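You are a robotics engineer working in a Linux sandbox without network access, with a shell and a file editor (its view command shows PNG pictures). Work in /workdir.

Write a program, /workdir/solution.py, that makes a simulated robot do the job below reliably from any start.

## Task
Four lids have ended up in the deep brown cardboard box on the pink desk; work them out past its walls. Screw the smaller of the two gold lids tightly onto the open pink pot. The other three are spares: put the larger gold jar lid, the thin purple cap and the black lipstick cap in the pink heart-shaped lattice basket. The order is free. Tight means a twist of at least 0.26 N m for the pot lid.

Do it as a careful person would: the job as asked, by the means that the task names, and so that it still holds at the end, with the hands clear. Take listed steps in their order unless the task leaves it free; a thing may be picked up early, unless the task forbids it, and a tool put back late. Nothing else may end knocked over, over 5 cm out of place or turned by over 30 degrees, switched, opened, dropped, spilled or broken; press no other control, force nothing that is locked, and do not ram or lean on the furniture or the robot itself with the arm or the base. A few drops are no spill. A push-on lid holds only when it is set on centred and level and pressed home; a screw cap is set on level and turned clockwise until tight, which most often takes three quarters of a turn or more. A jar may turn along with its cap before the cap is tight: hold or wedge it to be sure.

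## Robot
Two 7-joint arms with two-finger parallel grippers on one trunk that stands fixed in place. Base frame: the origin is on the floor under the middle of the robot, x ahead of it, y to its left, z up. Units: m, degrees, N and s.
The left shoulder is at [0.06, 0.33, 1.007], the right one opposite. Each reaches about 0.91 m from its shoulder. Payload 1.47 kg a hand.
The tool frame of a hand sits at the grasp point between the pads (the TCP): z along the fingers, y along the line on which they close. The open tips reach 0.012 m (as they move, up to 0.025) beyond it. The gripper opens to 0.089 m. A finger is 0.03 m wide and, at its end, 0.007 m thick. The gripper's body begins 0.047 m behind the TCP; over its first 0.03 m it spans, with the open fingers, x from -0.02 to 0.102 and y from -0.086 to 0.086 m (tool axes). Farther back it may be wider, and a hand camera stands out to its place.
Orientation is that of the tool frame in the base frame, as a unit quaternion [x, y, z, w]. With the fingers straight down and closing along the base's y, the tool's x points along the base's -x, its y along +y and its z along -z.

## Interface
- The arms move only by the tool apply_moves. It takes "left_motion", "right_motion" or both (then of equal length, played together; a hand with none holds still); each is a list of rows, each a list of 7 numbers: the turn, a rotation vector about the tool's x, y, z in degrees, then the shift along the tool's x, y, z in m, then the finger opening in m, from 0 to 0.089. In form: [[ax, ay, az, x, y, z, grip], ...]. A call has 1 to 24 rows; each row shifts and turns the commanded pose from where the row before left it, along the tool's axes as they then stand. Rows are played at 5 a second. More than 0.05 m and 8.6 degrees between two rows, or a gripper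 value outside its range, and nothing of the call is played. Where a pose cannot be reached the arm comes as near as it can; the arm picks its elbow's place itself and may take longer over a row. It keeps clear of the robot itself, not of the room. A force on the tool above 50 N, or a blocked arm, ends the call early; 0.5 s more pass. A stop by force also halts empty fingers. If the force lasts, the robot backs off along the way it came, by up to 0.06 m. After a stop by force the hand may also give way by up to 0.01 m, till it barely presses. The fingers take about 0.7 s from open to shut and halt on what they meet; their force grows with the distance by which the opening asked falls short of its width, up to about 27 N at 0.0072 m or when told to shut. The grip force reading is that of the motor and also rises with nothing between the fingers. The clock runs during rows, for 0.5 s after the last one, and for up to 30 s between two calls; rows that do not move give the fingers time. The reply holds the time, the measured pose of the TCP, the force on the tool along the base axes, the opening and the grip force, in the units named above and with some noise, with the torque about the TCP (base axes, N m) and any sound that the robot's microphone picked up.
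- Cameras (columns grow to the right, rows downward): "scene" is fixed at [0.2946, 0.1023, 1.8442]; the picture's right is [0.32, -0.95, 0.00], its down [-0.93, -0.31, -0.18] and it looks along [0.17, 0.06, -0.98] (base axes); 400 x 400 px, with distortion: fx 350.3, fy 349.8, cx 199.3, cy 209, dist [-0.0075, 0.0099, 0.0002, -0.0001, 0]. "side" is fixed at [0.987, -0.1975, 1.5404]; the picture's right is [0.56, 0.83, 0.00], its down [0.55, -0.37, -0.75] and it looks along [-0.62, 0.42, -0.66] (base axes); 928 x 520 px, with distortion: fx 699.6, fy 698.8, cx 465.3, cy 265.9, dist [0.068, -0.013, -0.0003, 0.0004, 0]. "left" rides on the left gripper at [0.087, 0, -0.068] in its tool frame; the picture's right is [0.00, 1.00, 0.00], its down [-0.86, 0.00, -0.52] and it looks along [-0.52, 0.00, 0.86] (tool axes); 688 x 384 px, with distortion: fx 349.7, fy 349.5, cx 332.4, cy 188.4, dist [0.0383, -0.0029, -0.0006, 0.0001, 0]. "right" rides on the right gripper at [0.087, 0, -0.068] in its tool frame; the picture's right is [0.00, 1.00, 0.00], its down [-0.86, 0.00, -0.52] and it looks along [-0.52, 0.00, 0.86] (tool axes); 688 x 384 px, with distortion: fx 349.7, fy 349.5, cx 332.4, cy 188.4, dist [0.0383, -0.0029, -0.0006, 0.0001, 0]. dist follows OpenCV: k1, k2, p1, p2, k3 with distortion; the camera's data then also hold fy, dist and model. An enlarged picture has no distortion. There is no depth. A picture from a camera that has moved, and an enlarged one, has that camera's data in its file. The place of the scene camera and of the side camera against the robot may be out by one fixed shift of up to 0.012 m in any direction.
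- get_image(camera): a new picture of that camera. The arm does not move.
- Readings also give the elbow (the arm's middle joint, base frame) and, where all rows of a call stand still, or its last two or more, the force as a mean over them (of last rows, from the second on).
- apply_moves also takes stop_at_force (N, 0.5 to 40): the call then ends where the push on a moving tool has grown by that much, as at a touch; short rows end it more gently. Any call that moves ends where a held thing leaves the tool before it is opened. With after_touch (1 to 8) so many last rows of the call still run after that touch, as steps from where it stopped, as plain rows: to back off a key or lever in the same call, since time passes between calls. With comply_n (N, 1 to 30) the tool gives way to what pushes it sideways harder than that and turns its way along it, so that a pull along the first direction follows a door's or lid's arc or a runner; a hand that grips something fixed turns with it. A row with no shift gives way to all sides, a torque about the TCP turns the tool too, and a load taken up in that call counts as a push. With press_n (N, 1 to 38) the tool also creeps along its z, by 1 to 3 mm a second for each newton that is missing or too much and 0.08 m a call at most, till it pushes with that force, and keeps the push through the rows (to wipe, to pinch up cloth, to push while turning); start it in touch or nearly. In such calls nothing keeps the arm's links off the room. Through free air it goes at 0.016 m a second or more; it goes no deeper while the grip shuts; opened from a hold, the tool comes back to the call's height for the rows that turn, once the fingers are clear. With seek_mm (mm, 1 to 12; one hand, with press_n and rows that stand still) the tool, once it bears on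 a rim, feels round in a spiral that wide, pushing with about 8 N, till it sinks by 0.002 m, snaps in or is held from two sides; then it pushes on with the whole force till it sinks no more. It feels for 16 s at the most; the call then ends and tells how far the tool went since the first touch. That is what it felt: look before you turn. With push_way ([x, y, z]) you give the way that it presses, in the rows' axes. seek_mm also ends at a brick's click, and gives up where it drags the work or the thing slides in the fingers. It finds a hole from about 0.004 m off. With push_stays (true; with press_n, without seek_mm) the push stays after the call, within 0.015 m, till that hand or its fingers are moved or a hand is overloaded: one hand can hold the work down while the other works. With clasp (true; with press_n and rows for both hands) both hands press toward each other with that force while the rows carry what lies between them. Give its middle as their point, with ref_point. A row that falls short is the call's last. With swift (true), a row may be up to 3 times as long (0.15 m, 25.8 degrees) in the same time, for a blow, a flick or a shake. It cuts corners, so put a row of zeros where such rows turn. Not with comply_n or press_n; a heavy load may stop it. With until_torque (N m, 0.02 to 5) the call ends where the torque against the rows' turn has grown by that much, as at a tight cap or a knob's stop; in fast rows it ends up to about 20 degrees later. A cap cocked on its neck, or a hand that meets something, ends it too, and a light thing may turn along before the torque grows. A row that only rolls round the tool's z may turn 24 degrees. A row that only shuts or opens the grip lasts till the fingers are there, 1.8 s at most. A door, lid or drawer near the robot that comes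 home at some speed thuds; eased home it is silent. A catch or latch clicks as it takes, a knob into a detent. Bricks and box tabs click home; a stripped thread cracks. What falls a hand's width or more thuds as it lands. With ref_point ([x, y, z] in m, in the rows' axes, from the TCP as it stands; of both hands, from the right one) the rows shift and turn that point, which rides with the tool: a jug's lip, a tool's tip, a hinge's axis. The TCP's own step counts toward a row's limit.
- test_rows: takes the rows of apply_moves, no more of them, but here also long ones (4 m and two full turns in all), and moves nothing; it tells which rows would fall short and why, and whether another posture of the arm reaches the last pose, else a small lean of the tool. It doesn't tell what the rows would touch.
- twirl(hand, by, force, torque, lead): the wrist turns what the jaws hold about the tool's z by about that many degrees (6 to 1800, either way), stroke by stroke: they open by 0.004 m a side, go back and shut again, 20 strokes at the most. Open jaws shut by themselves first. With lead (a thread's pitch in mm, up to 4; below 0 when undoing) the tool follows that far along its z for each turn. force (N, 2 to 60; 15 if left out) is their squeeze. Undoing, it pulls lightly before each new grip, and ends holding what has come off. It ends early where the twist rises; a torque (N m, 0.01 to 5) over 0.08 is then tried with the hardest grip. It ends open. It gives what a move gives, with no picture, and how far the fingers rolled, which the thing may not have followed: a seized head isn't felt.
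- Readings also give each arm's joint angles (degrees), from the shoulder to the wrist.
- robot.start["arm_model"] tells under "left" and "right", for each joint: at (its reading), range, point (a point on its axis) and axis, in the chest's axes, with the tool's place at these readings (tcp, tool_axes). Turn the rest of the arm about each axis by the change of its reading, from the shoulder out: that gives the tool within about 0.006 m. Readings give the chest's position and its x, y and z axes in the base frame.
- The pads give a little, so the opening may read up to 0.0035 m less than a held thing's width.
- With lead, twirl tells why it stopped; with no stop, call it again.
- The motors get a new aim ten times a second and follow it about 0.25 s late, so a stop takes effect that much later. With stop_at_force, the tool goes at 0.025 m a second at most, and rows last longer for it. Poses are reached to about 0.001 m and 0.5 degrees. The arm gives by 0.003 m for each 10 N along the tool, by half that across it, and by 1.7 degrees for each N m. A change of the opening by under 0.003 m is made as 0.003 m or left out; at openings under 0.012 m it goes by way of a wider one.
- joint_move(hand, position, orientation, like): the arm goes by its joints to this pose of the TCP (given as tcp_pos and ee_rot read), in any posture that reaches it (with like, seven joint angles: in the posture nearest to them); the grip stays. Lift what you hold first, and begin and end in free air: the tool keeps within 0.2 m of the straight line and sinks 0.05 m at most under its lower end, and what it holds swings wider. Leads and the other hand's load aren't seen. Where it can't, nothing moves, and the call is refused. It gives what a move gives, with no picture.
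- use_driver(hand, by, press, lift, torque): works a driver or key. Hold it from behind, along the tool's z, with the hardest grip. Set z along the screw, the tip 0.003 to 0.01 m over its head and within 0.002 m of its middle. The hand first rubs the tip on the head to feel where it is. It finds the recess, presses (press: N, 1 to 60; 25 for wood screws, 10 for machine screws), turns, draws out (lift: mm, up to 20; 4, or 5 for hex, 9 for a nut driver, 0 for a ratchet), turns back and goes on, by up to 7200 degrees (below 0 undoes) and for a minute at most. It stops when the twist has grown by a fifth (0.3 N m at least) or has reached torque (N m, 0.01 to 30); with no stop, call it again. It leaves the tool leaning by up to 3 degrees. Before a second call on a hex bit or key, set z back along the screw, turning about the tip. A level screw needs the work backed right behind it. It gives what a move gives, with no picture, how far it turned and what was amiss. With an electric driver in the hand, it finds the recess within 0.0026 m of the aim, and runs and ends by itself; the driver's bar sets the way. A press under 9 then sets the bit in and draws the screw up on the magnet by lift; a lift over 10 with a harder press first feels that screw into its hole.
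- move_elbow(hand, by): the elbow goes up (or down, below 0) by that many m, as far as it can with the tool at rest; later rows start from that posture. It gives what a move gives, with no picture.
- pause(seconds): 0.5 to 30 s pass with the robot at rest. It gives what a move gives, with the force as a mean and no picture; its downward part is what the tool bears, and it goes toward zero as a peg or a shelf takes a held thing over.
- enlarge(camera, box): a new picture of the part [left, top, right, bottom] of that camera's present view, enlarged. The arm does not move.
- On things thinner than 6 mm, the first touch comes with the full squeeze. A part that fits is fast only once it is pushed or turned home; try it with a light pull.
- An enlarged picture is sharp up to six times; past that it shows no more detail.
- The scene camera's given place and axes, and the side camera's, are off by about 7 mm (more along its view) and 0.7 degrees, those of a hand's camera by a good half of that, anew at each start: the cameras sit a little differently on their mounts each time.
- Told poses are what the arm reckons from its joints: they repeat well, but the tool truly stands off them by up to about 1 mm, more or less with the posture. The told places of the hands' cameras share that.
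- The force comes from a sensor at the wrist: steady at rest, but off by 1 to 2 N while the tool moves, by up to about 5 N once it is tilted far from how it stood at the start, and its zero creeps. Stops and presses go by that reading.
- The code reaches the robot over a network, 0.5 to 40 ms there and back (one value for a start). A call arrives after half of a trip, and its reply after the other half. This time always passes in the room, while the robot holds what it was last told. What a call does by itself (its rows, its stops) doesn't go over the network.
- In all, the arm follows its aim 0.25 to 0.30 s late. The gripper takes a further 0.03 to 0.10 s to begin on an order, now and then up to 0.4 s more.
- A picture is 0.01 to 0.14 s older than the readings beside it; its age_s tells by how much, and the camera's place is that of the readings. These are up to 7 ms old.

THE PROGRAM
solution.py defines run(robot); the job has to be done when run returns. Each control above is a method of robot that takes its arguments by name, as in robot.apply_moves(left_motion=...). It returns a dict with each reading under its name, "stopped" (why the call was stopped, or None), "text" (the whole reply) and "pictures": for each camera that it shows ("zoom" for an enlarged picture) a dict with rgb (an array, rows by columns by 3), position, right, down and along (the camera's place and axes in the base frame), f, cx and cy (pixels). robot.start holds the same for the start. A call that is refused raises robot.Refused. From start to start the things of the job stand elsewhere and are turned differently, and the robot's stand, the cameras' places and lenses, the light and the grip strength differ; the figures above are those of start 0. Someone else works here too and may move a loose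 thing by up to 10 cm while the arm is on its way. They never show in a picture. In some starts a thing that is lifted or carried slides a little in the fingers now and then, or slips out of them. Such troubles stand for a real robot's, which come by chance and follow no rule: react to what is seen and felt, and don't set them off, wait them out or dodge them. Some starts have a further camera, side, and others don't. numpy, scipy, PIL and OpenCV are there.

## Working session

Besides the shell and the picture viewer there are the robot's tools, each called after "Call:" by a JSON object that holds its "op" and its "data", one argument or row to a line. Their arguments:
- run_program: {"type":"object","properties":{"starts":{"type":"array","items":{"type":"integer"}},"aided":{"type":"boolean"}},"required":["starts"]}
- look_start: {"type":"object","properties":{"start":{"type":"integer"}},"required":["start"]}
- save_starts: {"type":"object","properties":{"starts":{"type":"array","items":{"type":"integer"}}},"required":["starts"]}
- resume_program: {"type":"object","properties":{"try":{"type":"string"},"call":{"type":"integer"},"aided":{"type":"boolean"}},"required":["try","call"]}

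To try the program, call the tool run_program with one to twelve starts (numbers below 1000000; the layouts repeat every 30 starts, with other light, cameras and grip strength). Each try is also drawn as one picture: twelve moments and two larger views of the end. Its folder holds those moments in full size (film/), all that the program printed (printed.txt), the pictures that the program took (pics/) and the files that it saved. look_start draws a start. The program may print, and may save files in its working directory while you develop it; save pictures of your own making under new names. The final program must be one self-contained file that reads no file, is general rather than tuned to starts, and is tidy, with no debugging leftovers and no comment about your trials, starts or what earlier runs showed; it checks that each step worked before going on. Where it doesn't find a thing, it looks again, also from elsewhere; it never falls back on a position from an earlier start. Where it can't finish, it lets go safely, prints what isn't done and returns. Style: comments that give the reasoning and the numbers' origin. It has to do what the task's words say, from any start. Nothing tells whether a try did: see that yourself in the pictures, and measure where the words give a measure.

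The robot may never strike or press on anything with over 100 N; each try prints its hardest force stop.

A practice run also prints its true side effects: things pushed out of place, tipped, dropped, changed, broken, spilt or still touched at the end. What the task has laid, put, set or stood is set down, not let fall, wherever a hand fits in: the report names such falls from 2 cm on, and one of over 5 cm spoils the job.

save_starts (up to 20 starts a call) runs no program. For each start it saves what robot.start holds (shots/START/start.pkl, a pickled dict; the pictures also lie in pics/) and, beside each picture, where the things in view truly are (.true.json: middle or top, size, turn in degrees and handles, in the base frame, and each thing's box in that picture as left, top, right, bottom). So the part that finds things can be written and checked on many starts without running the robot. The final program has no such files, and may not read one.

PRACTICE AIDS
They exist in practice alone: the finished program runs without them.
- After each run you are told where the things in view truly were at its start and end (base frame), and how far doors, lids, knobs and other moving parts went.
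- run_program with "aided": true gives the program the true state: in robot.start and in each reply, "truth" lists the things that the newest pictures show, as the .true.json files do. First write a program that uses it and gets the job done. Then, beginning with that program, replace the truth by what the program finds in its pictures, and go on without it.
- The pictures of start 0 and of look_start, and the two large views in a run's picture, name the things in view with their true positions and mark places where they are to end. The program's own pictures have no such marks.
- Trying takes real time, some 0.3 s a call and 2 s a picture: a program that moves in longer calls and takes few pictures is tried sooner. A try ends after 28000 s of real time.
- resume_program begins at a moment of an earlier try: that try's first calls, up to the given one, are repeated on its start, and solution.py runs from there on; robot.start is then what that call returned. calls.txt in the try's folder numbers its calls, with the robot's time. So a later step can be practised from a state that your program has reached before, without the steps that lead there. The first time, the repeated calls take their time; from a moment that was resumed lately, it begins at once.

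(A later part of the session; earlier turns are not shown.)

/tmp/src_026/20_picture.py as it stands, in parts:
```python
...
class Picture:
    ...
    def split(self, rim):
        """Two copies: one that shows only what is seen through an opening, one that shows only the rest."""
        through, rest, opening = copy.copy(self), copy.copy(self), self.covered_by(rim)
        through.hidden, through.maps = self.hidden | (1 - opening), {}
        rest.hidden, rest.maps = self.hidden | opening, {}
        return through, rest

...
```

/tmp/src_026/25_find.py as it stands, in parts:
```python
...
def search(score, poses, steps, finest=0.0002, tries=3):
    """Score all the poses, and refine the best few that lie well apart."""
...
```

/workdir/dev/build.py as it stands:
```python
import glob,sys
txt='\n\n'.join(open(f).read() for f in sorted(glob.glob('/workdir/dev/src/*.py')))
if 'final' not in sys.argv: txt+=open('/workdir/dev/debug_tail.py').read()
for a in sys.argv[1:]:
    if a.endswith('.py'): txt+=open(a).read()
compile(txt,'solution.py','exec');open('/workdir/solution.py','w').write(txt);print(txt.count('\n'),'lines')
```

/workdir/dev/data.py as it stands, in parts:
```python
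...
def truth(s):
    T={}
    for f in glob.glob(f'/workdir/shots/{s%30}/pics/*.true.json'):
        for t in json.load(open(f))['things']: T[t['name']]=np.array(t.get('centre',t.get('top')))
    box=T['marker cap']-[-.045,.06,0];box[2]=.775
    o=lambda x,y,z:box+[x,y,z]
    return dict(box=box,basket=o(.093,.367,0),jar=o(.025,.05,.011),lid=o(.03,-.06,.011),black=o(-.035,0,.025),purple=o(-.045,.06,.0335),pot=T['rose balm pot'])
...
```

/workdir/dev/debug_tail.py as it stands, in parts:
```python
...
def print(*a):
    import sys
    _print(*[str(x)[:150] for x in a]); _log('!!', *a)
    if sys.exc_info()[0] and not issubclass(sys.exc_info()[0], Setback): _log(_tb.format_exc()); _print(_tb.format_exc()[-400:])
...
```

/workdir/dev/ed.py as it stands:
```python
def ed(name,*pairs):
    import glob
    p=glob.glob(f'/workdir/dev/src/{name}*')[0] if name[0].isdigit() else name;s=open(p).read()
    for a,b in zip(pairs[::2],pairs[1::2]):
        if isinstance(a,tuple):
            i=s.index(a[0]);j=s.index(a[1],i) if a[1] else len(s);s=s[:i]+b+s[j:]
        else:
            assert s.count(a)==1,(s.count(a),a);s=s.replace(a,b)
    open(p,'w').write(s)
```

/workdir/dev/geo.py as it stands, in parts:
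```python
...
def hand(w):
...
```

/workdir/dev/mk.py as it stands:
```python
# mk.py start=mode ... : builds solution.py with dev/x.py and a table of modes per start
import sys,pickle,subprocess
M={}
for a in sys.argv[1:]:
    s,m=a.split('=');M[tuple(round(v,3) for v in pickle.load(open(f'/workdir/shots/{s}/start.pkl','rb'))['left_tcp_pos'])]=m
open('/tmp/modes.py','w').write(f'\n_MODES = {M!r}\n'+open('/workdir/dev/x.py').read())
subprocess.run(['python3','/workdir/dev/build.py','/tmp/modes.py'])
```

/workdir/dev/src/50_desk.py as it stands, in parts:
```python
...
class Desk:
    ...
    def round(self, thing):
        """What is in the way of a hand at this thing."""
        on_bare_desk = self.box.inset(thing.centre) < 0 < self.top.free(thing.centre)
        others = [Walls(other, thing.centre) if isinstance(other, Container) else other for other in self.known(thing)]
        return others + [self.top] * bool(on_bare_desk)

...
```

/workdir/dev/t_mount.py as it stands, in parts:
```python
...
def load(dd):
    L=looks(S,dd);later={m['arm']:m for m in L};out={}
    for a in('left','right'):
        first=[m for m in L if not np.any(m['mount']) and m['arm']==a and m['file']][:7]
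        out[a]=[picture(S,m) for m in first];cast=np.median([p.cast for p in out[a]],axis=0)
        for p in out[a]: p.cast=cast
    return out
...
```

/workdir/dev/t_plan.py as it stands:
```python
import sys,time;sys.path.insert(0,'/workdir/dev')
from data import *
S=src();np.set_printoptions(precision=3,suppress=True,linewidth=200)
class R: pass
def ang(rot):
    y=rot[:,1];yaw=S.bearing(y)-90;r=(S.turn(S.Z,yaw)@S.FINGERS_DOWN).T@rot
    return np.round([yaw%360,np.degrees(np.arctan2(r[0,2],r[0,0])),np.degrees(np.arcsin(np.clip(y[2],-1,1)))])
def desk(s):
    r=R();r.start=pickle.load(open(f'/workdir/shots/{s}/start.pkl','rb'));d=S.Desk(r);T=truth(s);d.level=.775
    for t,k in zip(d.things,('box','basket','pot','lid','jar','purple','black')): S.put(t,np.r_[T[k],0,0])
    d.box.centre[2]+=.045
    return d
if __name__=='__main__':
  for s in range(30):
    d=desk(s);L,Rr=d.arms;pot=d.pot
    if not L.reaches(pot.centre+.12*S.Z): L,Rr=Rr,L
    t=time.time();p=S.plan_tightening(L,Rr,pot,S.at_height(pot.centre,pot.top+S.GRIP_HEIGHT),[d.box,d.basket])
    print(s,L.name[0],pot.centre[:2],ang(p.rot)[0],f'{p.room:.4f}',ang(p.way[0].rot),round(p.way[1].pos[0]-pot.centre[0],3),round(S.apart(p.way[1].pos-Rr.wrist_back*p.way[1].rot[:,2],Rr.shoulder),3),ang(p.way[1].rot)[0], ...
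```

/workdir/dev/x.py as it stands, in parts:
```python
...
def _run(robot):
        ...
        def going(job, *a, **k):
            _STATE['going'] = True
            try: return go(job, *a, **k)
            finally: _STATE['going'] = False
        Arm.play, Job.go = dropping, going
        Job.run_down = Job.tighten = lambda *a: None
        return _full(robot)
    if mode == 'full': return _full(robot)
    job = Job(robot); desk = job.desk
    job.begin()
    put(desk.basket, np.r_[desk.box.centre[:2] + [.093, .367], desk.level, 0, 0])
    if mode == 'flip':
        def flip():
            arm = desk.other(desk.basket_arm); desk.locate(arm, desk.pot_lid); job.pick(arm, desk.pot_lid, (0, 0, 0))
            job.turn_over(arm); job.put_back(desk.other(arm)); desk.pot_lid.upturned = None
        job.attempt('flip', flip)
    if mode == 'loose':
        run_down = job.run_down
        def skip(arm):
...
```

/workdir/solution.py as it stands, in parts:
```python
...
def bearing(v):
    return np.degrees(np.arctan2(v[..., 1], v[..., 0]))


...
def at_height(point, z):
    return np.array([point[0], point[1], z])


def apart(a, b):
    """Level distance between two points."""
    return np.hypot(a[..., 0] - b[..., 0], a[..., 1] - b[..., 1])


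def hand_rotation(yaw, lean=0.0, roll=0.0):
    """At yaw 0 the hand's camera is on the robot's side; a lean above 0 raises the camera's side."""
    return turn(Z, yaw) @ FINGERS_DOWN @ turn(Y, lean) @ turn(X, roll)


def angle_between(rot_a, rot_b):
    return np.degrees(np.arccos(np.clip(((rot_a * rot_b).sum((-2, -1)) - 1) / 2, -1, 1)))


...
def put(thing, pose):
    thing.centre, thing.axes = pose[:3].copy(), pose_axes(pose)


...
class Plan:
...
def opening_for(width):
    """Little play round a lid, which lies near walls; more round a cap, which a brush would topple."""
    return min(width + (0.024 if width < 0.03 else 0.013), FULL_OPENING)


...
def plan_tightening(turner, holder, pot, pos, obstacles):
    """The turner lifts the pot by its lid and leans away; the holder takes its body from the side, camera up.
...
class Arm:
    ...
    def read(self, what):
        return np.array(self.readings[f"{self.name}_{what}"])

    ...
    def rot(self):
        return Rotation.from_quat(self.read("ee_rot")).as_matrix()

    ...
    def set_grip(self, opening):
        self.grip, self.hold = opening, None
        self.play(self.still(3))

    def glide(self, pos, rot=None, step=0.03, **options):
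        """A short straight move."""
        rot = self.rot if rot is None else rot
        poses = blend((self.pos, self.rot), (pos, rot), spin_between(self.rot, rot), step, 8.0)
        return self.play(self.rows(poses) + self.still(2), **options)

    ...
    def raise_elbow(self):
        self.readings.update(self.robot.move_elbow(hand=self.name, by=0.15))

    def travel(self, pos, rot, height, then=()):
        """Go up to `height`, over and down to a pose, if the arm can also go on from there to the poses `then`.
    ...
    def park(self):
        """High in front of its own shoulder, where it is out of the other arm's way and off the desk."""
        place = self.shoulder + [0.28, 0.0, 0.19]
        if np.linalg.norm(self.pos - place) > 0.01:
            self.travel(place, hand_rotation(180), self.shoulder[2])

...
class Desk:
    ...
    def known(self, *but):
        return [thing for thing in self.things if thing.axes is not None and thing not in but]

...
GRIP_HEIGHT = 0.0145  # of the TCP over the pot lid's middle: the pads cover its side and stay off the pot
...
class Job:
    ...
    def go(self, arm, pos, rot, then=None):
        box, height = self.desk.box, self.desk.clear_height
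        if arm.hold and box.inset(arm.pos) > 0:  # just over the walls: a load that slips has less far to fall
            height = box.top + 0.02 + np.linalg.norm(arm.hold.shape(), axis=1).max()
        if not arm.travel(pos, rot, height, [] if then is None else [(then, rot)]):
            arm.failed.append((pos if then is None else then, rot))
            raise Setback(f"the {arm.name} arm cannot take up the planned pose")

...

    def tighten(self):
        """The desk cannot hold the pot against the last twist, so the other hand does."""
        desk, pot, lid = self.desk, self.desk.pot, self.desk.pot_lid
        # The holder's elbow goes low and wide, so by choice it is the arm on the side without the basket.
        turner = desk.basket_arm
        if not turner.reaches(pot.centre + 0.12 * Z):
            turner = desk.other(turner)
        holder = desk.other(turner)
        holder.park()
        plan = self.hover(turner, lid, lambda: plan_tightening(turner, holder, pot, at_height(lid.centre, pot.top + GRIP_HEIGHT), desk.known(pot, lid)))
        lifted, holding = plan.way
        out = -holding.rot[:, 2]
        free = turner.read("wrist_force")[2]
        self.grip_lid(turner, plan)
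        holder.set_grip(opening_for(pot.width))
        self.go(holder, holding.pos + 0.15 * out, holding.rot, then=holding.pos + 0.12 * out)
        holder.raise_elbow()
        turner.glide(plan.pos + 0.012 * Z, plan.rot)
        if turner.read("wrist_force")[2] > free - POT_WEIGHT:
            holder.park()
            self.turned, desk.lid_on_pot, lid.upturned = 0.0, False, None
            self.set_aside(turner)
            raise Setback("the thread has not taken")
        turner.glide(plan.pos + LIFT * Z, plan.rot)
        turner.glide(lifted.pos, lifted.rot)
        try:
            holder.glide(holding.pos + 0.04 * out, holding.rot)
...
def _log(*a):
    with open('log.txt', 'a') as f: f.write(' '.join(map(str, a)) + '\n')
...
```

```bash
cd /workdir/dev; python3 - <<'E'
import pickle,numpy as np
np.set_printoptions(precision=3,suppress=True,linewidth=200)
s=pickle.load(open('/workdir/shots/11/start.pkl','rb'))
for k,v in s['arm_model']['right'].items(): print(k,np.array(v).round(3).tolist() if not isinstance(v,(str,dict)) else v)
print([k for k in s['arm_model']])
E
ls; head -c 600 ../runs/026_start11/calls.txt; sed -n 1,166p src/15_shapes.py
```

```text
at [53.17, -17.43, -14.81, 107.31, -4.23, 89.66, -140.96]
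range [[-175.0, 175.0], [-116.0, 118.0], [-175.0, 175.0], [-3.0, 181.0], [-175.0, 175.0], [-95.0, 178.0], [-175.0, 175.0]]
point [[0.06, -0.33, 0.0], [0.06, -0.33, 0.0], [0.007, -0.4, 0.28], [0.047, -0.37, 0.295], [0.317, -0.158, 0.369], [0.317, -0.158, 0.369], [0.376, -0.11, 0.272]]
axis [[0.0, 0.0, 1.0], [-0.8, 0.6, 0.0], [-0.18, -0.24, 0.954], [-0.628, 0.775, 0.077], [0.777, 0.63, -0.008], [-0.63, 0.777, 0.003], [-0.003, 0.001, -1.0]]
E.pkl
E2.pkl
build.py
collect_tail.py
data.py
debug_tail.py
ed.py
geo.py
lg.py
lib0.py
m.png
m15.png
m25.png
m_left.png
m_right.png
m_scene.png
m_side.png
mk.py
mont.py
pm.py
sm.sh
src
summ.py
t1.py
t_basket.py
t_basket2.py
t_black.py
t_black2.py
t_black3.py
t_box.py
t_cal.py
t_decoy.py
t_fine.py
t_flow.py
t_gold.py
t_gold2.py
t_lying.py
t_map.py
t_mount.py
t_plan.py
t_see.py
t_std.py
t_things.py
tw.py
vis.py
x.py
1 0.9 s test_rows
2 6.2 s apply_moves
3 6.2 s test_rows
4 10.9 s apply_moves
5 10.9 s get_image
6 11.0 s test_rows
7 13.5 s apply_moves
8 13.5 s get_image
9 13.5 s test_rows
10 15.6 s apply_moves
11 15.6 s get_image
12 15.6 s test_rows
13 18.4 s apply_moves
14 18.4 s get_image
15 18.4 s test_rows
16 21.1 s apply_moves
17 21.1 s get_image
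18 21.1 s test_rows
19 23.1 s apply_moves
20 23.1 s get_image
21 23.1 s test_rows
22 25.6 s apply_moves
23 25.6 s get_image
24 26.9 s move_elbow
25 26.9 s test_rows
26 28.8 s apply_moves
27 28.8 s test_rows
28 31.7 s apply_moves
29 31.7 s get_image
30 31.8 s t# ---------------------------------------------------------------------------- the things and the hand


def outside(a, b):
    """Signed distance from a corner, given the signed distances from its two faces."""
    return np.hypot(np.maximum(a, 0), np.maximum(b, 0)) + np.minimum(np.maximum(a, b), 0)


class Thing:
    """Something of known shape. `centre` and `axes` (z along it) say where it was last seen, if at all.
    Each kind has gap(points): the distance of each point from it, below zero inside it."""

    centre = axes = None

    def local(self, points):
        return (points - self.centre) @ self.axes


class Cylinder(Thing):
    """A lid, a cap or the pot. `corners` trace the outline by which it is found in a picture."""

    def __init__(self, name, colour, width, length, coloured_width=None):
        self.name, self.colour, self.width, self.radius, self.length = name, colour, width, width / 2, length
        self.corners = (coloured_width or width) / 2 * heading(np.arange(0, 360, 15))
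        self.flat = length < self.radius
        self.upturned = None  # whether a lid lies hollow side up, once that has been felt

    @property
    def lying(self):
        return abs(self.axes[2, 2]) < 0.5

    @property
    def low(self):
        return self.flat or self.lying

    @property
    def top(self):
        return self.centre[2] + (self.surface() @ self.axes[2]).max()

    def surface(self):
        """Points on both rims and half way between them, in its own axes."""
        rim = self.radius * unit(self.corners)
        return np.vstack([rim + share * self.length * Z for share in (-0.5, 0, 0.5)])

    def gap(self, points):
        local = self.local(points)
        return outside(np.hypot(local[..., 0], local[..., 1]) - self.radius, np.abs(local[..., 2]) - self.length / 2)


class Container(Thing):
    FLOOR = 0.004

    def inset(self, points):
        """How far each point lies inside the walls, seen from above."""
        return -outside(*np.moveaxis(np.abs(self.local(points)[..., :2]) - self.INNER, -1, 0))


class Box(Container):
    """The cardboard box: 0.18 x 0.24 x 0.09 m outside, of 4 mm card; `centre` is half way up."""

    name, colour, length = "box", "brown", 0.09
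    INNER, WALL = np.array([0.086, 0.116]), 0.004
    corners = np.array([[1, 1, 0], [-1, 1, 0], [-1, -1, 0], [1, -1, 0]]) * [0.09, 0.12, 0]

    @property
    def top(self):
        return self.centre[2] + self.length / 2

    def rim(self):
        ends = self.centre + (np.sign(self.corners) * [*self.INNER, 0] + self.length / 2 * Z) @ self.axes.T
        return np.vstack([line(a, b, 0.02) for a, b in zip(ends, np.roll(ends, 1, axis=0))])

    def gap(self, points):
        return outside(np.abs(self.inset(points) + self.WALL / 2) - self.WALL / 2, points[..., 2] - self.top)


class Basket(Container):
    """The lattice basket, long along its own y; `centre` is the middle of its foot. Its end walls are
    low, and its long walls rise from their height in half an ellipse with a solid rim."""

    name = "basket"
    INNER, WALL = np.array([0.042, 0.0725]), 0.007
    OUTER = np.array([0.049, 0.077])
    END_HEIGHT = 0.075
    ARCH_RISE = 0.056

    @property
    def top(self):
        return self.centre[2] + self.END_HEIGHT + self.ARCH_RISE

    def gap(self, points):
        x, y, z = np.moveaxis(self.local(points), -1, 0)
        x, y, rise = np.abs(x), np.abs(y), np.maximum(z - self.END_HEIGHT, 0)
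        past_arch = (np.hypot(y / self.OUTER[1], rise / self.ARCH_RISE) - 1) * self.ARCH_RISE
        long_walls = outside(np.maximum(self.INNER[0] - x, x - self.OUTER[0]), past_arch)
        end_walls = outside(np.maximum(self.INNER[1] - y, y - self.OUTER[1]),
                            np.maximum(x - self.OUTER[0], z - self.END_HEIGHT))
        return np.minimum(long_walls, end_walls)

    def edges(self):
        """Points on the edges of its rims and of its floor, and the way each edge runs there."""
        angle = np.radians(np.linspace(15, 165, 21))
        arch = np.c_[0 * angle, self.OUTER[1] * np.cos(angle), self.END_HEIGHT + self.ARCH_RISE * np.sin(angle)]
        curves = []
        for x, y in (self.INNER, self.OUTER, -self.INNER, -self.OUTER):
            curves += [arch + [x, 0, 0], line([-0.036, y, self.END_HEIGHT], [0.036, y, self.END_HEIGHT], 0.008)]
        for x, y in (self.INNER + 0.001, -self.INNER - 0.001):
            curves += [line([x, -0.06, self.FLOOR], [x, 0.06, self.FLOOR], 0.008),
                       line([-0.036, y, self.FLOOR], [0.036, y, self.FLOOR], 0.008)]
        return np.vstack(curves), unit(np.vstack([np.gradient(curve, axis=0) for curve in curves]))

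    def lattice(self):
        """Points spread over its four walls."""
        return np.array([[x, y, z] for x in (-0.045, 0.045) for y in (-0.05, -0.017, 0.017, 0.05) for z in (0.02, 0.06, 0.1)]
                        + [[x, y, z] for x in (-0.02, 0.02) for y in (-0.075, 0.075) for z in (0.02, 0.055)])


class Walls:
    """A container as an obstacle to work at a place: all that lies beyond its walls from there counts as solid."""

    def __init__(self, container, place):
        self.container, self.top, self.inside = container, container.top, container.inset(place) > 0

    def gap(self, points):
        inset = self.container.inset(points)
        return outside(inset if self.inside else -inset - self.container.WALL, points[..., 2] - self.top)


FULL_OPENING = 0.089


def linkage(opening):
    """The fingers ride on 55 mm links hinged 35 mm beside the tool's axis, 91 mm behind the TCP.
    Gives the links' angle and the tool z of the fingertips, which reach further as they shut."""
    angle = np.arccos((opening / 2 - 0.009) / 0.055)
    return angle, 0.055 * np.sin(angle) - 0.030


def slab(outline, half, across):
    """Points on an outline of (sideways, z) corners, drawn out by +-half along tool axis `across`."""
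    edge = np.vstack([line(a, b, 0.006)[:-1] for a, b in zip(outline, outline[1:] + outline[:1])])
    return np.vstack([np.insert(edge, across, offset, axis=1) for offset in line(-half, half, 0.009)])


@functools.cache
def finger_shape(opening):
    """The finger on the tool's +y side with its link, as measured in the hand's own pictures."""
    angle, tip = linkage(opening)
    pad = opening / 2
    joint = (0.041 + 0.055 * np.cos(angle), tip - 0.058)
    knuckle = (0.035 + 0.056 * np.cos(angle - 0.445), 0.056 * np.sin(angle - 0.445) - 0.091)
    finger = [(pad, tip), (pad + 0.007, tip), (pad + 0.007, tip - 0.009), (pad + 0.0135, tip - 0.009),
              (pad + 0.016, tip - 0.045), joint, (pad, tip - 0.045)]
    return np.vstack([slab(finger, 0.016, 0), slab([joint, knuckle, (0.04, -0.094)], 0.007, 0)])


@functools.cache
def hand_shape(opening):
    """Points on the whole hand in tool axes: fingers, body, camera, its stalk and the plug opposite."""
    finger = finger_shape(opening)
    body = [(-0.023, -0.047), (0.023, -0.047), (0.0375, -0.15), (-0.0375, -0.15)]
    camera = [(0.080, -0.078), (0.104, -0.064), (0.115, -0.085), (0.092, -0.098)]
    stalk = [(0.035, -0.115), (0.085, -0.086)]
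    plug = [(-0.03, -0.081), (-0.059, -0.081), (-0.059, -0.118)]
    return np.vstack([finger, finger * [1, -1, 1], slab(body, 0.052, 1), slab(camera, 0.013, 1),
                      slab(stalk, 0.005, 1), slab(plug, 0.02, 1)])Traceback (most recent call last):
  File "<stdin>", line 4, in <module>
numpy._core._exceptions._UFuncOutputCastingError: Cannot cast ufunc 'multiply' output from dtype('float64') to dtype('bool') with casting rule 'same_kind'
```

View /workdir/runs/026_start15/film.png

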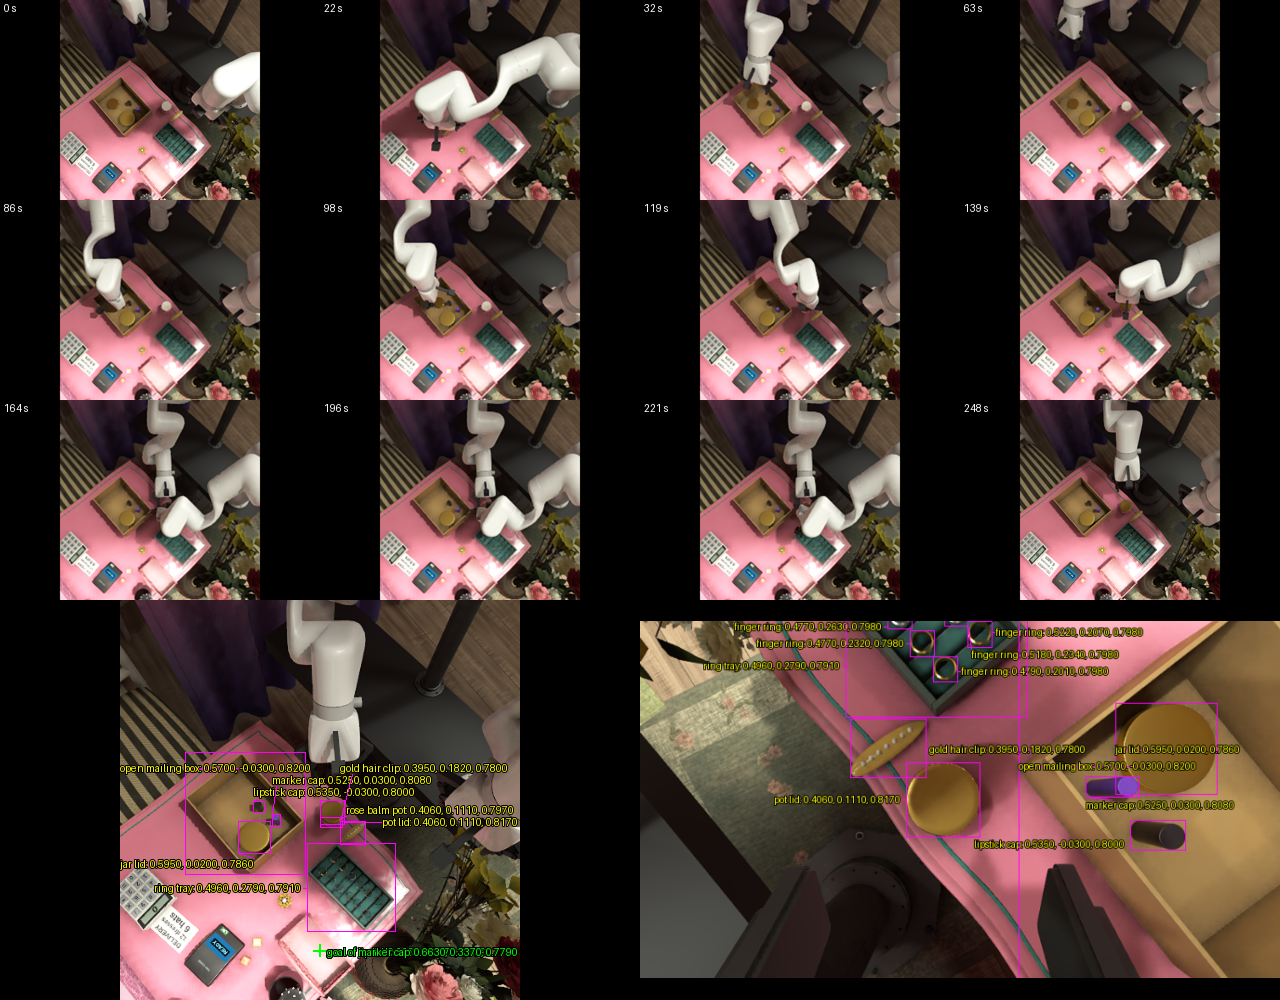

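```bash
cd /workdir/dev; cat > /tmp/p.py <<'E'
import sys;sys.path.insert(0,'/workdir/dev')
from t_plan import *
for s in range(30):
    T=truth(s);print(s,np.round(T['box'][:2],2),np.round(T['pot'][:2],3),np.round(T['pot'][:2]-T['box'][:2],3),end=' | ' if s%2==0 else '\n')
E
OMP_NUM_THREADS=1 python3 /tmp/p.py; grep -n "tighten" -A3 ../runs/024_start10/log.txt | head -0; n=$(grep -n 'plan_tight' ../runs/024_start10/log.txt | tail -1 | cut -d: -f1); tail -n +$n ../runs/024_start10/log.txt | grep ' l n' | head -8 | cut -c1-200| sed 's/F\[.*J7/J7/'
```

```text
0 [0.57 0.02] [ 0.397 -0.086] [-0.173 -0.106] | 1 [ 0.62 -0.03] [ 0.441 -0.032] [-0.179 -0.002]
2 [ 0.57 -0.03] [ 0.407 -0.121] [-0.163 -0.091] | 3 [0.52 0.02] [0.367 0.03 ] [-0.153  0.01 ]
4 [0.52 0.02] [0.363 0.025] [-0.157  0.005] | 5 [ 0.62 -0.08] [0.466 0.038] [-0.154  0.118]
6 [ 0.57 -0.08] [ 0.413 -0.103] [-0.157 -0.023] | 7 [0.57 0.02] [0.41  0.152] [-0.16   0.132]
8 [ 0.62 -0.08] [ 0.445 -0.074] [-0.175  0.006] | 9 [0.52 0.02] [ 0.376 -0.036] [-0.144 -0.056]
10 [ 0.72 -0.18] [ 0.552 -0.189] [-0.168 -0.009] | 11 [0.52 0.02] [0.35  0.038] [-0.17   0.018]
12 [0.57 0.02] [ 0.426 -0.037] [-0.144 -0.057] | 13 [ 0.57 -0.03] [0.42  0.105] [-0.15   0.135]
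14 [0.62 0.02] [0.473 0.029] [-0.147  0.009] | 15 [ 0.57 -0.03] [0.404 0.113] [-0.166  0.143]
16 [0.57 0.02] [ 0.413 -0.048] [-0.157 -0.068] | 17 [ 0.62 -0.03] [0.464 0.079] [-0.156  0.109]
18 [ 0.62 -0.08] [ 0.45  -0.039] [-0.17   0.041] | 19 [0.62 0.02] [0.443 0.133] [-0.177  0.113]
20 [0.52 0.02] [0.374 0.013] [-0.146 -0.007] | 21 [ 0.57 -0.03] [ 0.391 -0.141] [-0.179 -0.111]
22 [ 0.57 -0.08] [ 0.407 -0.239] [-0.163 -0.159] | 23 [0.62 0.02] [0.462 0.146] [-0.158  0.126]
24 [ 0.57 -0.03] [ 0.423 -0.016] [-0.147  0.014] | 25 [ 0.57 -0.03] [ 0.426 -0.045] [-0.144 -0.015]
26 [ 0.62 -0.03] [ 0.443 -0.088] [-0.177 -0.058] | 27 [0.62 0.02] [ 0.473 -0.037] [-0.147 -0.057]
28 [ 0.62 -0.08] [ 0.454 -0.12 ] [-0.166 -0.04 ] | 29 [0.52 0.02] [0.354 0.15 ] [-0.166  0.13 ]
  #282 t511.6 apply l n3  p[0.3403, 0.3294, 1.1972] a[180.   0.   0.] J7 -1.5 e[-0.05  0.32  1.28]   
  #284 t515.3 apply l n16  p[0.5035, -0.062, 0.8854] a[112.  62.   0.] J7 -142.4 e[0.17 0.25 1.27]   
  #285 t516.2 move_ l n0 {'by': 0.15} p[0.5026, -0.0622, 0.8854] a[112.  62.   0.] J7 -142.4 e[0.17 0.25 1.28]   
  #289 t522.0 apply l n6  p[0.5398, -0.1532, 0.8339] a[112.  62.  -0.] J7 -145.0 e[0.22 0.19 1.22]   
  #290 t524.6 apply l n4 {'stop_at_force': 4.0} p[0.552, -0.1853, 0.8156] a[111.  62.  -0.] J7 -143.1 e[0.23 0.17 1.19]   
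  #291 t526.2 apply l n3  p[0.5521, -0.1851, 0.8157] a[111.  62.  -0.] J7 -143.2 e[0.23 0.17 1.19]   
  #307 t549.7 apply l n3  p[0.5521, -0.1851, 0.8149] a[111.  62.   0.] J7 -142.8 e[0.23 0.17 1.19]   
  #308 t551.5 apply l n6  p[0.5127, -0.0876, 0.8716] a[112.  62.  -0.] J7 -144.2 e[0.18 0.24 1.26]   
```

```bash
cd /workdir/dev; cat > /tmp/e.py <<'E'
import sys;sys.path.insert(0,'/workdir/dev')
from ed import ed
ed('60','''        holder.set_grip(opening_for(pot.width))
        self.go(holder, holding.pos + 0.15 * out, holding.rot, then=holding.pos + 0.12 * out)
        holder.raise_elbow()
        turner.glide(plan.pos + 0.012 * Z, plan.rot)
''','''        self.stand_by(holder, holding)
        turner.glide(plan.pos + 0.012 * Z, plan.rot)
''',
'''    def tighten(self):
''','''    def stand_by(self, holder, holding):
        """Bring the holding hand in line with its pose, clear of the other hand. Turning it lets the elbow drift
        toward the trunk, so that is done well ahead of the shoulder, where the arm is less folded."""
        pos = holding.pos - 0.15 * holding.rot[:, 2]
        ahead = np.array([max(pos[0], holder.shoulder[0] + 0.4), pos[1], self.desk.clear_height])
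        holder.set_grip(opening_for(self.desk.pot.width))
        try:
            for place in (ahead, pos):
                self.go(holder, place, holding.rot)
                holder.raise_elbow()
        except Setback:
            holder.failed.append((holding.pos, holding.rot))
            raise

    def tighten(self):
''')
ed('x.py',"""    job = Job(robot); desk = job.desk
""","""    job = Job(robot); desk = job.desk
    if mode.startswith('hold'): return _hold(job, mode)
""")
open('/workdir/dev/x.py','a').write('''
def _hold(job, mode):
    desk = job.desk; pot = desk.pot; desk.level = .775; rng = np.random.default_rng(1)
    box, places = {'holdA': ((.52, .02), [(.35, .038), (.376, -.036), (.354, .15), (.35, .038), (.36, -.12), (.35, -.05), (.45, -.17), (.38, .17)]),
                   'holdB': ((.57, -.08), [(.407, -.239), (.413, -.103), (.40, -.18), (.39, .05), (.47, -.28), (.44, .1), (.52, .1), (.407, -.239)]),
                   'holdC': ((.57, -.03), [(.391, -.141), (.404, .113), (.42, -.016), (.39, 0), (.45, .15), (.45, -.22), (.42, .105), (.391, -.141)]),
                   'holdD': ((.62, .02), [(.462, .146), (.443, .133), (.473, -.037), (.45, -.1), (.5, .19), (.52, -.17), (.6, -.17), (.443, .133)])}[mode]
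    put(desk.box, np.r_[box, .82, 0, 0]); put(desk.basket, np.r_[box[0] + .093, box[1] + .367, .775, 0, 0])
    up = .03 * Z
    for place in places:
        put(pot, np.r_[place, .797, 0, 0]); _log('> PLACE', place)
        turner, holder = desk.arms
        turner.failed, holder.failed = [], []
        try:
            turner.park()
            holder.travel(at_height(pot.centre, 1.005), hand_rotation(bearing(pot.centre - holder.shoulder) - 180 + rng.uniform(-140, 140)), 1.005); holder.park()
            plan = plan_tightening(turner, holder, pot, at_height(pot.centre, pot.top + GRIP_HEIGHT), desk.known(pot))
            lifted, holding = plan.way; out = -holding.rot[:, 2]
            job.go(turner, plan.pos + up + .01 * Z, plan.rot)
            job.stand_by(holder, holding if apart(holding.pos + .15 * out, _POT) > .12 else Plan(holding.pos + up, holding.rot))
            turner.glide(lifted.pos + up, lifted.rot)
            holder.glide(holding.pos + up, holding.rot)
            _log('   off', np.linalg.norm(holder.pos - holding.pos - up), angle_between(holder.rot, holding.rot))
            for arm, rows in ((turner, [[0, 0, 40, 0, 0, 0, .06]]), (holder, holder.rows([(holding.pos, holding.rot)]))): arm.robot.test_rows(**{arm.name + '_motion': rows})
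            holder.glide(holding.pos + .12 * out + up, holding.rot)
            turner.glide(plan.pos + up + .01 * Z, plan.rot)
            holder.park()
        except Setback as e: print(place, e); holder.park()
''')
ed('x.py',"    if mode.startswith('hold'): return _hold(job, mode)\n","    if mode.startswith('hold'):\n        global _POT; _POT = {'A': np.array([.35, .038]), 'B': np.array([.407, -.239]), 'C': np.array([.391, -.141]), 'D': np.array([.462, .146])}[mode[4]]\n        return _hold(job, mode)\n")
E
python3 /tmp/e.py; python3 mk.py 11=holdA 22=holdB 21=holdC 23=holdD; python3 -c "import ast;ast.parse(open('/workdir/solution.py').read())"
```

```text
1943 lines
```

Call:
{"op": "run_program", "data": {
  "starts": [11,22,21,23],
  "aided": true
}}

```text
start 11: the program ran to its end; ended at 306 s after 184 calls; force stops 0; side effects: none; picture: runs/027_start11/film.png
truly, at the start (base frame, m): rose balm pot middle [0.35, 0.038, 0.797], turned 158.0 degrees; jar lid middle [0.545, 0.07, 0.786], turned -90.0 degrees; lattice basket top [0.613, 0.387, 0.779], turned -90.0 degrees; lipstick cap middle [0.485, 0.02, 0.8], turned -90.0 degrees; marker cap middle [0.475, 0.08, 0.808], turned -90.0 degrees; finger ring middle [0.429, 0.251, 0.798], turned -79.0 degrees; gold hair clip middle [0.345, 0.232, 0.78], turned -2.0 degrees; finger ring middle [0.427, 0.282, 0.798], turned -84.0 degrees; finger ring middle [0.472, 0.257, 0.798], turned -82.0 degrees; finger ring middle [0.427, 0.313, 0.798], turned -93.0 degrees; finger ring middle [0.468, 0.284, 0.798], turned -81.0 degrees; finger ring middle [0.469, 0.314, 0.798], turned -80.0 degrees; finger ring middle [0.427, 0.344, 0.798], turned -94.0 degrees; open mailing box middle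 [0.52, 0.02, 0.82], turned -90.0 degrees; ring tray middle [0.446, 0.329, 0.791], turned -87.0 degrees; finger ring middle [0.464, 0.347, 0.798], turned -79.0 degrees
truly, at the end (base frame, m): rose balm pot middle [0.35, 0.038, 0.797], turned 158.0 degrees; jar lid middle [0.545, 0.07, 0.786], turned -90.0 degrees; lattice basket top [0.613, 0.387, 0.779], turned -90.0 degrees; lipstick cap middle [0.485, 0.02, 0.8], turned -90.0 degrees; marker cap middle [0.475, 0.08, 0.808], turned -90.0 degrees; gold hair clip middle [0.345, 0.232, 0.78], turned -2.0 degrees; finger ring middle [0.429, 0.251, 0.798], turned -79.0 degrees; finger ring middle [0.427, 0.282, 0.798], turned -84.0 degrees; finger ring middle [0.472, 0.257, 0.798], turned -82.0 degrees; finger ring middle [0.468, 0.284, 0.798], turned -81.0 degrees; finger ring middle [0.427, 0.313, 0.798], turned -93.0 degrees; finger ring middle [0.469, 0.314, 0.798], turned -80.0 degrees; ring tray middle [0.446, 0.329, 0.791], turned -87.0 degrees; finger ring middle [0.427, 0.344, 0.798], turned -94.0 degrees; finger ring middle [0.464, 0.347, 0.798], turned -79.0 degrees; open mailing box middle [0.52, 0.02, 0.82], turned -90.0 degrees
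truly, parts that move: calculator clear key slides from 0 (shut) to 3 (open) mm: -0 at the start, -0 to -0 on the way, -0 at the end; calculator one key slides from 0 (shut) to 3 (open) mm: -0 at the start, -0 to -0 on the way, -0 at the end; calculator four key slides from 0 (shut) to 3 (open) mm: -0 at the start, -0 to -0 on the way, -0 at the end; calculator seven key slides from 0 (shut) to 3 (open) mm: -0 at the start, -0 to -0 on the way, -0 at the end; calculator zero key slides from 0 (shut) to 3 (open) mm: -0 at the start, -0 to -0 on the way, -0 at the end; calculator two key slides from 0 (shut) to 3 (open) mm: -0 at the start, -0 to -0 on the way, -0 at the end; calculator five key slides from 0 (shut) to 3 (open) mm: -0 at the start, -0 to -0 on the way, -0 at the end

start 22: the program ran to its end; ended at 278 s after 167 calls; force stops 0; side effects: none; picture: runs/027_start22/film.png
truly, at the start (base frame, m): rose balm pot middle [0.407, -0.239, 0.797], turned 55.0 degrees; jar lid middle [0.595, -0.03, 0.786], turned -90.0 degrees; lattice basket top [0.663, 0.287, 0.779], turned -90.0 degrees; lipstick cap middle [0.535, -0.08, 0.8], turned -90.0 degrees; marker cap middle [0.525, -0.02, 0.808], turned -90.0 degrees; finger ring middle [0.479, 0.152, 0.798], turned -79.0 degrees; gold hair clip middle [0.395, 0.132, 0.78], turned -2.0 degrees; finger ring middle [0.477, 0.182, 0.798], turned -84.0 degrees; finger ring middle [0.522, 0.157, 0.798], turned -82.0 degrees; finger ring middle [0.477, 0.213, 0.798], turned -93.0 degrees; finger ring middle [0.518, 0.184, 0.798], turned -81.0 degrees; finger ring middle [0.477, 0.244, 0.798], turned -94.0 degrees; finger ring middle [0.519, 0.214, 0.798], turned -80.0 degrees; ring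 tray middle [0.496, 0.229, 0.791], turned -87.0 degrees; finger ring middle [0.513, 0.247, 0.798], turned -79.0 degrees; finger ring middle [0.475, 0.271, 0.798], turned -78.0 degrees
truly, at the end (base frame, m): rose balm pot middle [0.407, -0.239, 0.797], turned 55.0 degrees; jar lid middle [0.648, -0.029, 0.786], turned -104.0 degrees; lattice basket top [0.663, 0.287, 0.779], turned -90.0 degrees; lipstick cap middle [0.578, -0.064, 0.8], turned -104.0 degrees; marker cap middle [0.583, -0.003, 0.808], turned -104.0 degrees; pink desk upper left drawer middle [0.531, -0.149, 0.671], slid to 0.0 (shut 0.0, open 0.22); pot lid middle [0.628, -0.137, 0.786], turned -105.0 degrees; open mailing box middle [0.614, -0.072, 0.82], turned -105.0 degrees; gold hair clip middle [0.395, 0.132, 0.78], turned -2.0 degrees; finger ring middle [0.479, 0.152, 0.798], turned -79.0 degrees; finger ring middle [0.522, 0.157, 0.798], turned -82.0 degrees; finger ring middle [0.477, 0.182, 0.798], turned -84.0 degrees; finger ring middle [0.518, 0.184, 0.798], turned -81.0 degrees
truly, parts that move: pink desk upper left drawer slides from 0 (shut) to 220 (open) mm: 0 at the start, 0 to 0 on the way, 0 at the end; pink desk lower left drawer slides from 0 (shut) to 220 (open) mm: 0 at the start, 0 to 0 on the way, 0 at the end
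(0.47, -0.28) the left arm cannot take up the planned pose

start 21: the program ran to its end; ended at 306 s after 185 calls; force stops 0; side effects: none; picture: runs/027_start21/film.png
truly, at the start (base frame, m): rose balm pot middle [0.391, -0.141, 0.797], turned -67.0 degrees; jar lid middle [0.595, 0.02, 0.786], turned -90.0 degrees; lattice basket top [0.663, 0.337, 0.779], turned -90.0 degrees; lipstick cap middle [0.535, -0.03, 0.8], turned -90.0 degrees; marker cap middle [0.525, 0.03, 0.808], turned -90.0 degrees; gold hair clip middle [0.395, 0.182, 0.78], turned -2.0 degrees; finger ring middle [0.479, 0.201, 0.798], turned -79.0 degrees; finger ring middle [0.477, 0.232, 0.798], turned -84.0 degrees; finger ring middle [0.477, 0.263, 0.798], turned -93.0 degrees; finger ring middle [0.522, 0.207, 0.798], turned -82.0 degrees; finger ring middle [0.518, 0.234, 0.798], turned -81.0 degrees; finger ring middle [0.477, 0.294, 0.798], turned -94.0 degrees; finger ring middle [0.519, 0.264, 0.798], turned -80.0 degrees; ring tray middle [0.496, 0.279, 0.791], turned -87.0 degrees; finger ring middle [0.475, 0.321, 0.798], turned -78.0 degrees; finger ring middle [0.514, 0.297, 0.798], turned -79.0 degrees
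truly, at the end (base frame, m): rose balm pot middle [0.391, -0.141, 0.797], turned -67.0 degrees; jar lid middle [0.595, 0.02, 0.786], turned -90.0 degrees; lattice basket top [0.663, 0.337, 0.779], turned -90.0 degrees; lipstick cap middle [0.535, -0.03, 0.8], turned -90.0 degrees; marker cap middle [0.525, 0.03, 0.808], turned -90.0 degrees; open mailing box middle [0.57, -0.03, 0.82], turned -90.0 degrees; pot lid middle [0.6, -0.09, 0.786], turned -90.0 degrees; gold hair clip middle [0.395, 0.182, 0.78], turned -2.0 degrees; finger ring middle [0.479, 0.201, 0.798], turned -79.0 degrees; finger ring middle [0.522, 0.207, 0.798], turned -82.0 degrees; finger ring middle [0.477, 0.232, 0.798], turned -84.0 degrees; finger ring middle [0.518, 0.234, 0.798], turned -81.0 degrees; finger ring middle [0.477, 0.263, 0.798], turned -93.0 degrees; flower brooch middle [0.642, 0.195, 0.78], turned -90.0 degrees; finger ring middle [0.519, 0.264, 0.798], turned -80.0 degrees; ring tray middle [0.496, 0.279, 0.791], turned -87.0 degrees
truly, parts that move: calculator clear key slides from 0 (shut) to 3 (open) mm: -0 at the start, -0 to -0 on the way, -0 at the end; calculator one key slides from 0 (shut) to 3 (open) mm: -0 at the start, -0 to -0 on the way, -0 at the end; calculator four key slides from 0 (shut) to 3 (open) mm: -0 at the start, -0 to -0 on the way, -0 at the end; calculator seven key slides from 0 (shut) to 3 (open) mm: -0 at the start, -0 to -0 on the way, -0 at the end

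start 23: the program ran to its end; ended at 271 s after 167 calls; force stops 0; side effects: none; picture: runs/027_start23/film.png
truly, at the start (base frame, m): rose balm pot middle [0.462, 0.146, 0.797], turned 15.0 degrees; jar lid middle [0.645, 0.07, 0.786], turned -90.0 degrees; lattice basket top [0.713, 0.387, 0.779], turned -90.0 degrees; lipstick cap middle [0.585, 0.02, 0.8], turned -90.0 degrees; marker cap middle [0.575, 0.08, 0.808], turned -90.0 degrees; gold hair clip middle [0.445, 0.232, 0.78], turned -2.0 degrees
truly, at the end (base frame, m): rose balm pot middle [0.462, 0.146, 0.797], turned 15.0 degrees; jar lid middle [0.645, 0.07, 0.786], turned -90.0 degrees; lattice basket top [0.713, 0.387, 0.779], turned -90.0 degrees; lipstick cap middle [0.585, 0.02, 0.8], turned -90.0 degrees; marker cap middle [0.575, 0.08, 0.808], turned -90.0 degrees; gold hair clip middle [0.445, 0.232, 0.78], turned -2.0 degrees; finger ring middle [0.529, 0.251, 0.798], turned -79.0 degrees; finger ring middle [0.527, 0.282, 0.798], turned -84.0 degrees; finger ring middle [0.572, 0.257, 0.798], turned -82.0 degrees; finger ring middle [0.568, 0.284, 0.798], turned -81.0 degrees; finger ring middle [0.527, 0.313, 0.798], turned -93.0 degrees; open mailing box middle [0.62, 0.02, 0.82], turned -90.0 degrees; finger ring middle [0.569, 0.314, 0.798], turned -80.0 degrees; ring tray middle [0.546, 0.329, 0.791], turned -87.0 degrees; finger ring middle [0.527, 0.344, 0.798], turned -94.0 degrees; finger ring middle [0.564, 0.347, 0.798], turned -79.0 degrees
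truly, parts that move: calculator clear key slides from 0 (shut) to 3 (open) mm: -0 at the start, -0 to -0 on the way, -0 at the end; calculator one key slides from 0 (shut) to 3 (open) mm: -0 at the start, -0 to -0 on the way, -0 at the end; calculator four key slides from 0 (shut) to 3 (open) mm: -0 at the start, -0 to -0 on the way, -0 at the end; calculator seven key slides from 0 (shut) to 3 (open) mm: -0 at the start, -0 to -0 on the way, -0 at the end; calculator zero key slides from 0 (shut) to 3 (open) mm: -0 at the start, -0 to -0 on the way, -0 at the end; calculator two key slides from 0 (shut) to 3 (open) mm: -0 at the start, -0 to -0 on the way, -0 at the end; calculator five key slides from 0 (shut) to 3 (open) mm: -0 at the start, -0 to -0 on the way, -0 at the end; calculator eight key slides from 0 (shut) to 3 (open) mm: -0 at the start, -0 to -0 on the way, -0 at the end
(0.6, -0.17) the left arm cannot take up the planned pose
```

```bash
cd /workdir/dev; for s in 11 22 21 23; do echo == $s; grep -E 'PLACE|test |off |STOP' ../runs/027_start$s/log.txt | cut -c1-170 | paste -sd' ' | sed 's/> PLACE/\n/g' ; done; python3 - <<'E'
import re,numpy as np
for s in (11,22,21,23):
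    L=open(f'/workdir/runs/027_start{s}/log.txt').read().split('\n');E=[]
    for l in L:
        m=re.search(r'#(\d+) t\S+ \S+ (\w) .*F(\[.*?\]).*J7 (\S+) e\[(.*?)\]',l)
        if m:
            F=np.linalg.norm(eval(m[3]));e=np.array(m[5].split(),float)
            if F>2.5: print(s,'force',l[:200])
            if m[2]=='r':E.append([*e,float(m[4])])
    E=np.array(E);print(s,E.min(0),E.max(0))
E
```

```text
== 11

 (0.35, 0.038)    off 0.001405228973352545 0.3246943033234305 
 (0.376, -0.036)    off 0.0007813616162078043 0.3391047683895591 
 (0.354, 0.15)    off 0.0002157562005947413 0.18141187444577728 
 (0.35, 0.038)    off 0.0006501554036533083 0.2944511547578089 
 (0.36, -0.12)    off 0.0004356389093543694 0.22505735022339393 
 (0.35, -0.05)    off 0.0005865931486307813 0.5385707459959522 
 (0.45, -0.17)    off 0.0006141514914551586 0.10165523098498078 
 (0.38, 0.17)    off 0.0011485058026422358 0.05652832784161216
== 22

 (0.407, -0.239)    off 0.0001394128352865167 0.1553226134673572 
 (0.413, -0.103)    off 0.000451974521851226 0.19562483355411597 
 (0.4, -0.18)    off 0.0002064811695329209 0.25248853173499436 
 (0.39, 0.05)    off 0.0008220722937145201 0.2658552272532939 
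 (0.47, -0.28)   #100 test left row 3 (row 3: the arm is stretched; short by 0.055 m and 0.0 degrees; no clear posture reaches the last pose from here; it does with the tool turned by [ 
 (0.44, 0.1)    off 0.0006738964308796516 0.3618577100132262 
 (0.52, 0.1)    off 0.00044705069130401674 0.3559350099560668 
 (0.407, -0.239)    off 0.0002002273500180549 0.15311056609595558
== 21

 (0.391, -0.141)    off 0.0005935674246900556 0.3162358878992683 
 (0.404, 0.113)    off 0.00043771190975221553 0.4797846120944662 
 (0.42, -0.016)    off 0.0007978749303110009 0.4015236227009417 
 (0.39, 0)    off 0.001488182803118624 0.5131788286035804 
 (0.45, 0.15)    off 0.0011831391988251774 0.09939500164537501 
 (0.45, -0.22)    off 0.0006317884876701598 0.17526324662486087 
 (0.42, 0.105)    off 0.0003725274048050228 0.2809832867602974 
 (0.391, -0.141)    off 0.0007246051415044865 0.3349816592337921
== 23

 (0.462, 0.146)    off 0.00042138435039826706 0.2355537511891527 
 (0.443, 0.133)    off 0.0006284704267969525 0.41366132595184424 
 (0.473, -0.037)    off 0.0008626718044218213 0.17038697686216242 
 (0.45, -0.1)    off 0.0010264538523029874 0.2949554200870209 
 (0.5, 0.19)    off 0.0005466753126283096 0.1691006318102286 
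 (0.52, -0.17)    off 0.001233904621648474 0.08740474273658755 
 (0.6, -0.17)   #146 test left row 3 (row 3: the arm is stretched; short by 0.049 m and 0.0 degrees; no clear posture reaches the last pose from here; it does with the tool turned by [ 
 (0.443, 0.133)    off 0.00015168353201628544 0.3202102186060208
11 [-1.200e-01 -5.400e-01  1.150e+00 -1.611e+02] [ 0.23 -0.1   1.3  76.5 ]
22 force   #142 t238.3 apply l n6  p[0.5204, 0.0986, 0.8759] a[214.   0.   1.] F[-0.1, 0.1, 4.3] T[-0.19, -0.21, 0.02] w0.0892 g1.3 J7 68.7 e[0.19 0.31 1.27]   
22 [-6.000e-02 -3.800e-01  1.210e+00 -1.714e+02] [ 0.26 -0.13  1.3  64.4 ]
21 [-1.000e-01 -5.600e-01  1.170e+00 -1.688e+02] [ 2.50e-01 -9.00e-02  1.30e+00  9.99e+01]
23 [-6.00e-02 -4.70e-01  1.12e+00 -1.63e+02] [  0.24  -0.11   1.3  105.5 ]
```

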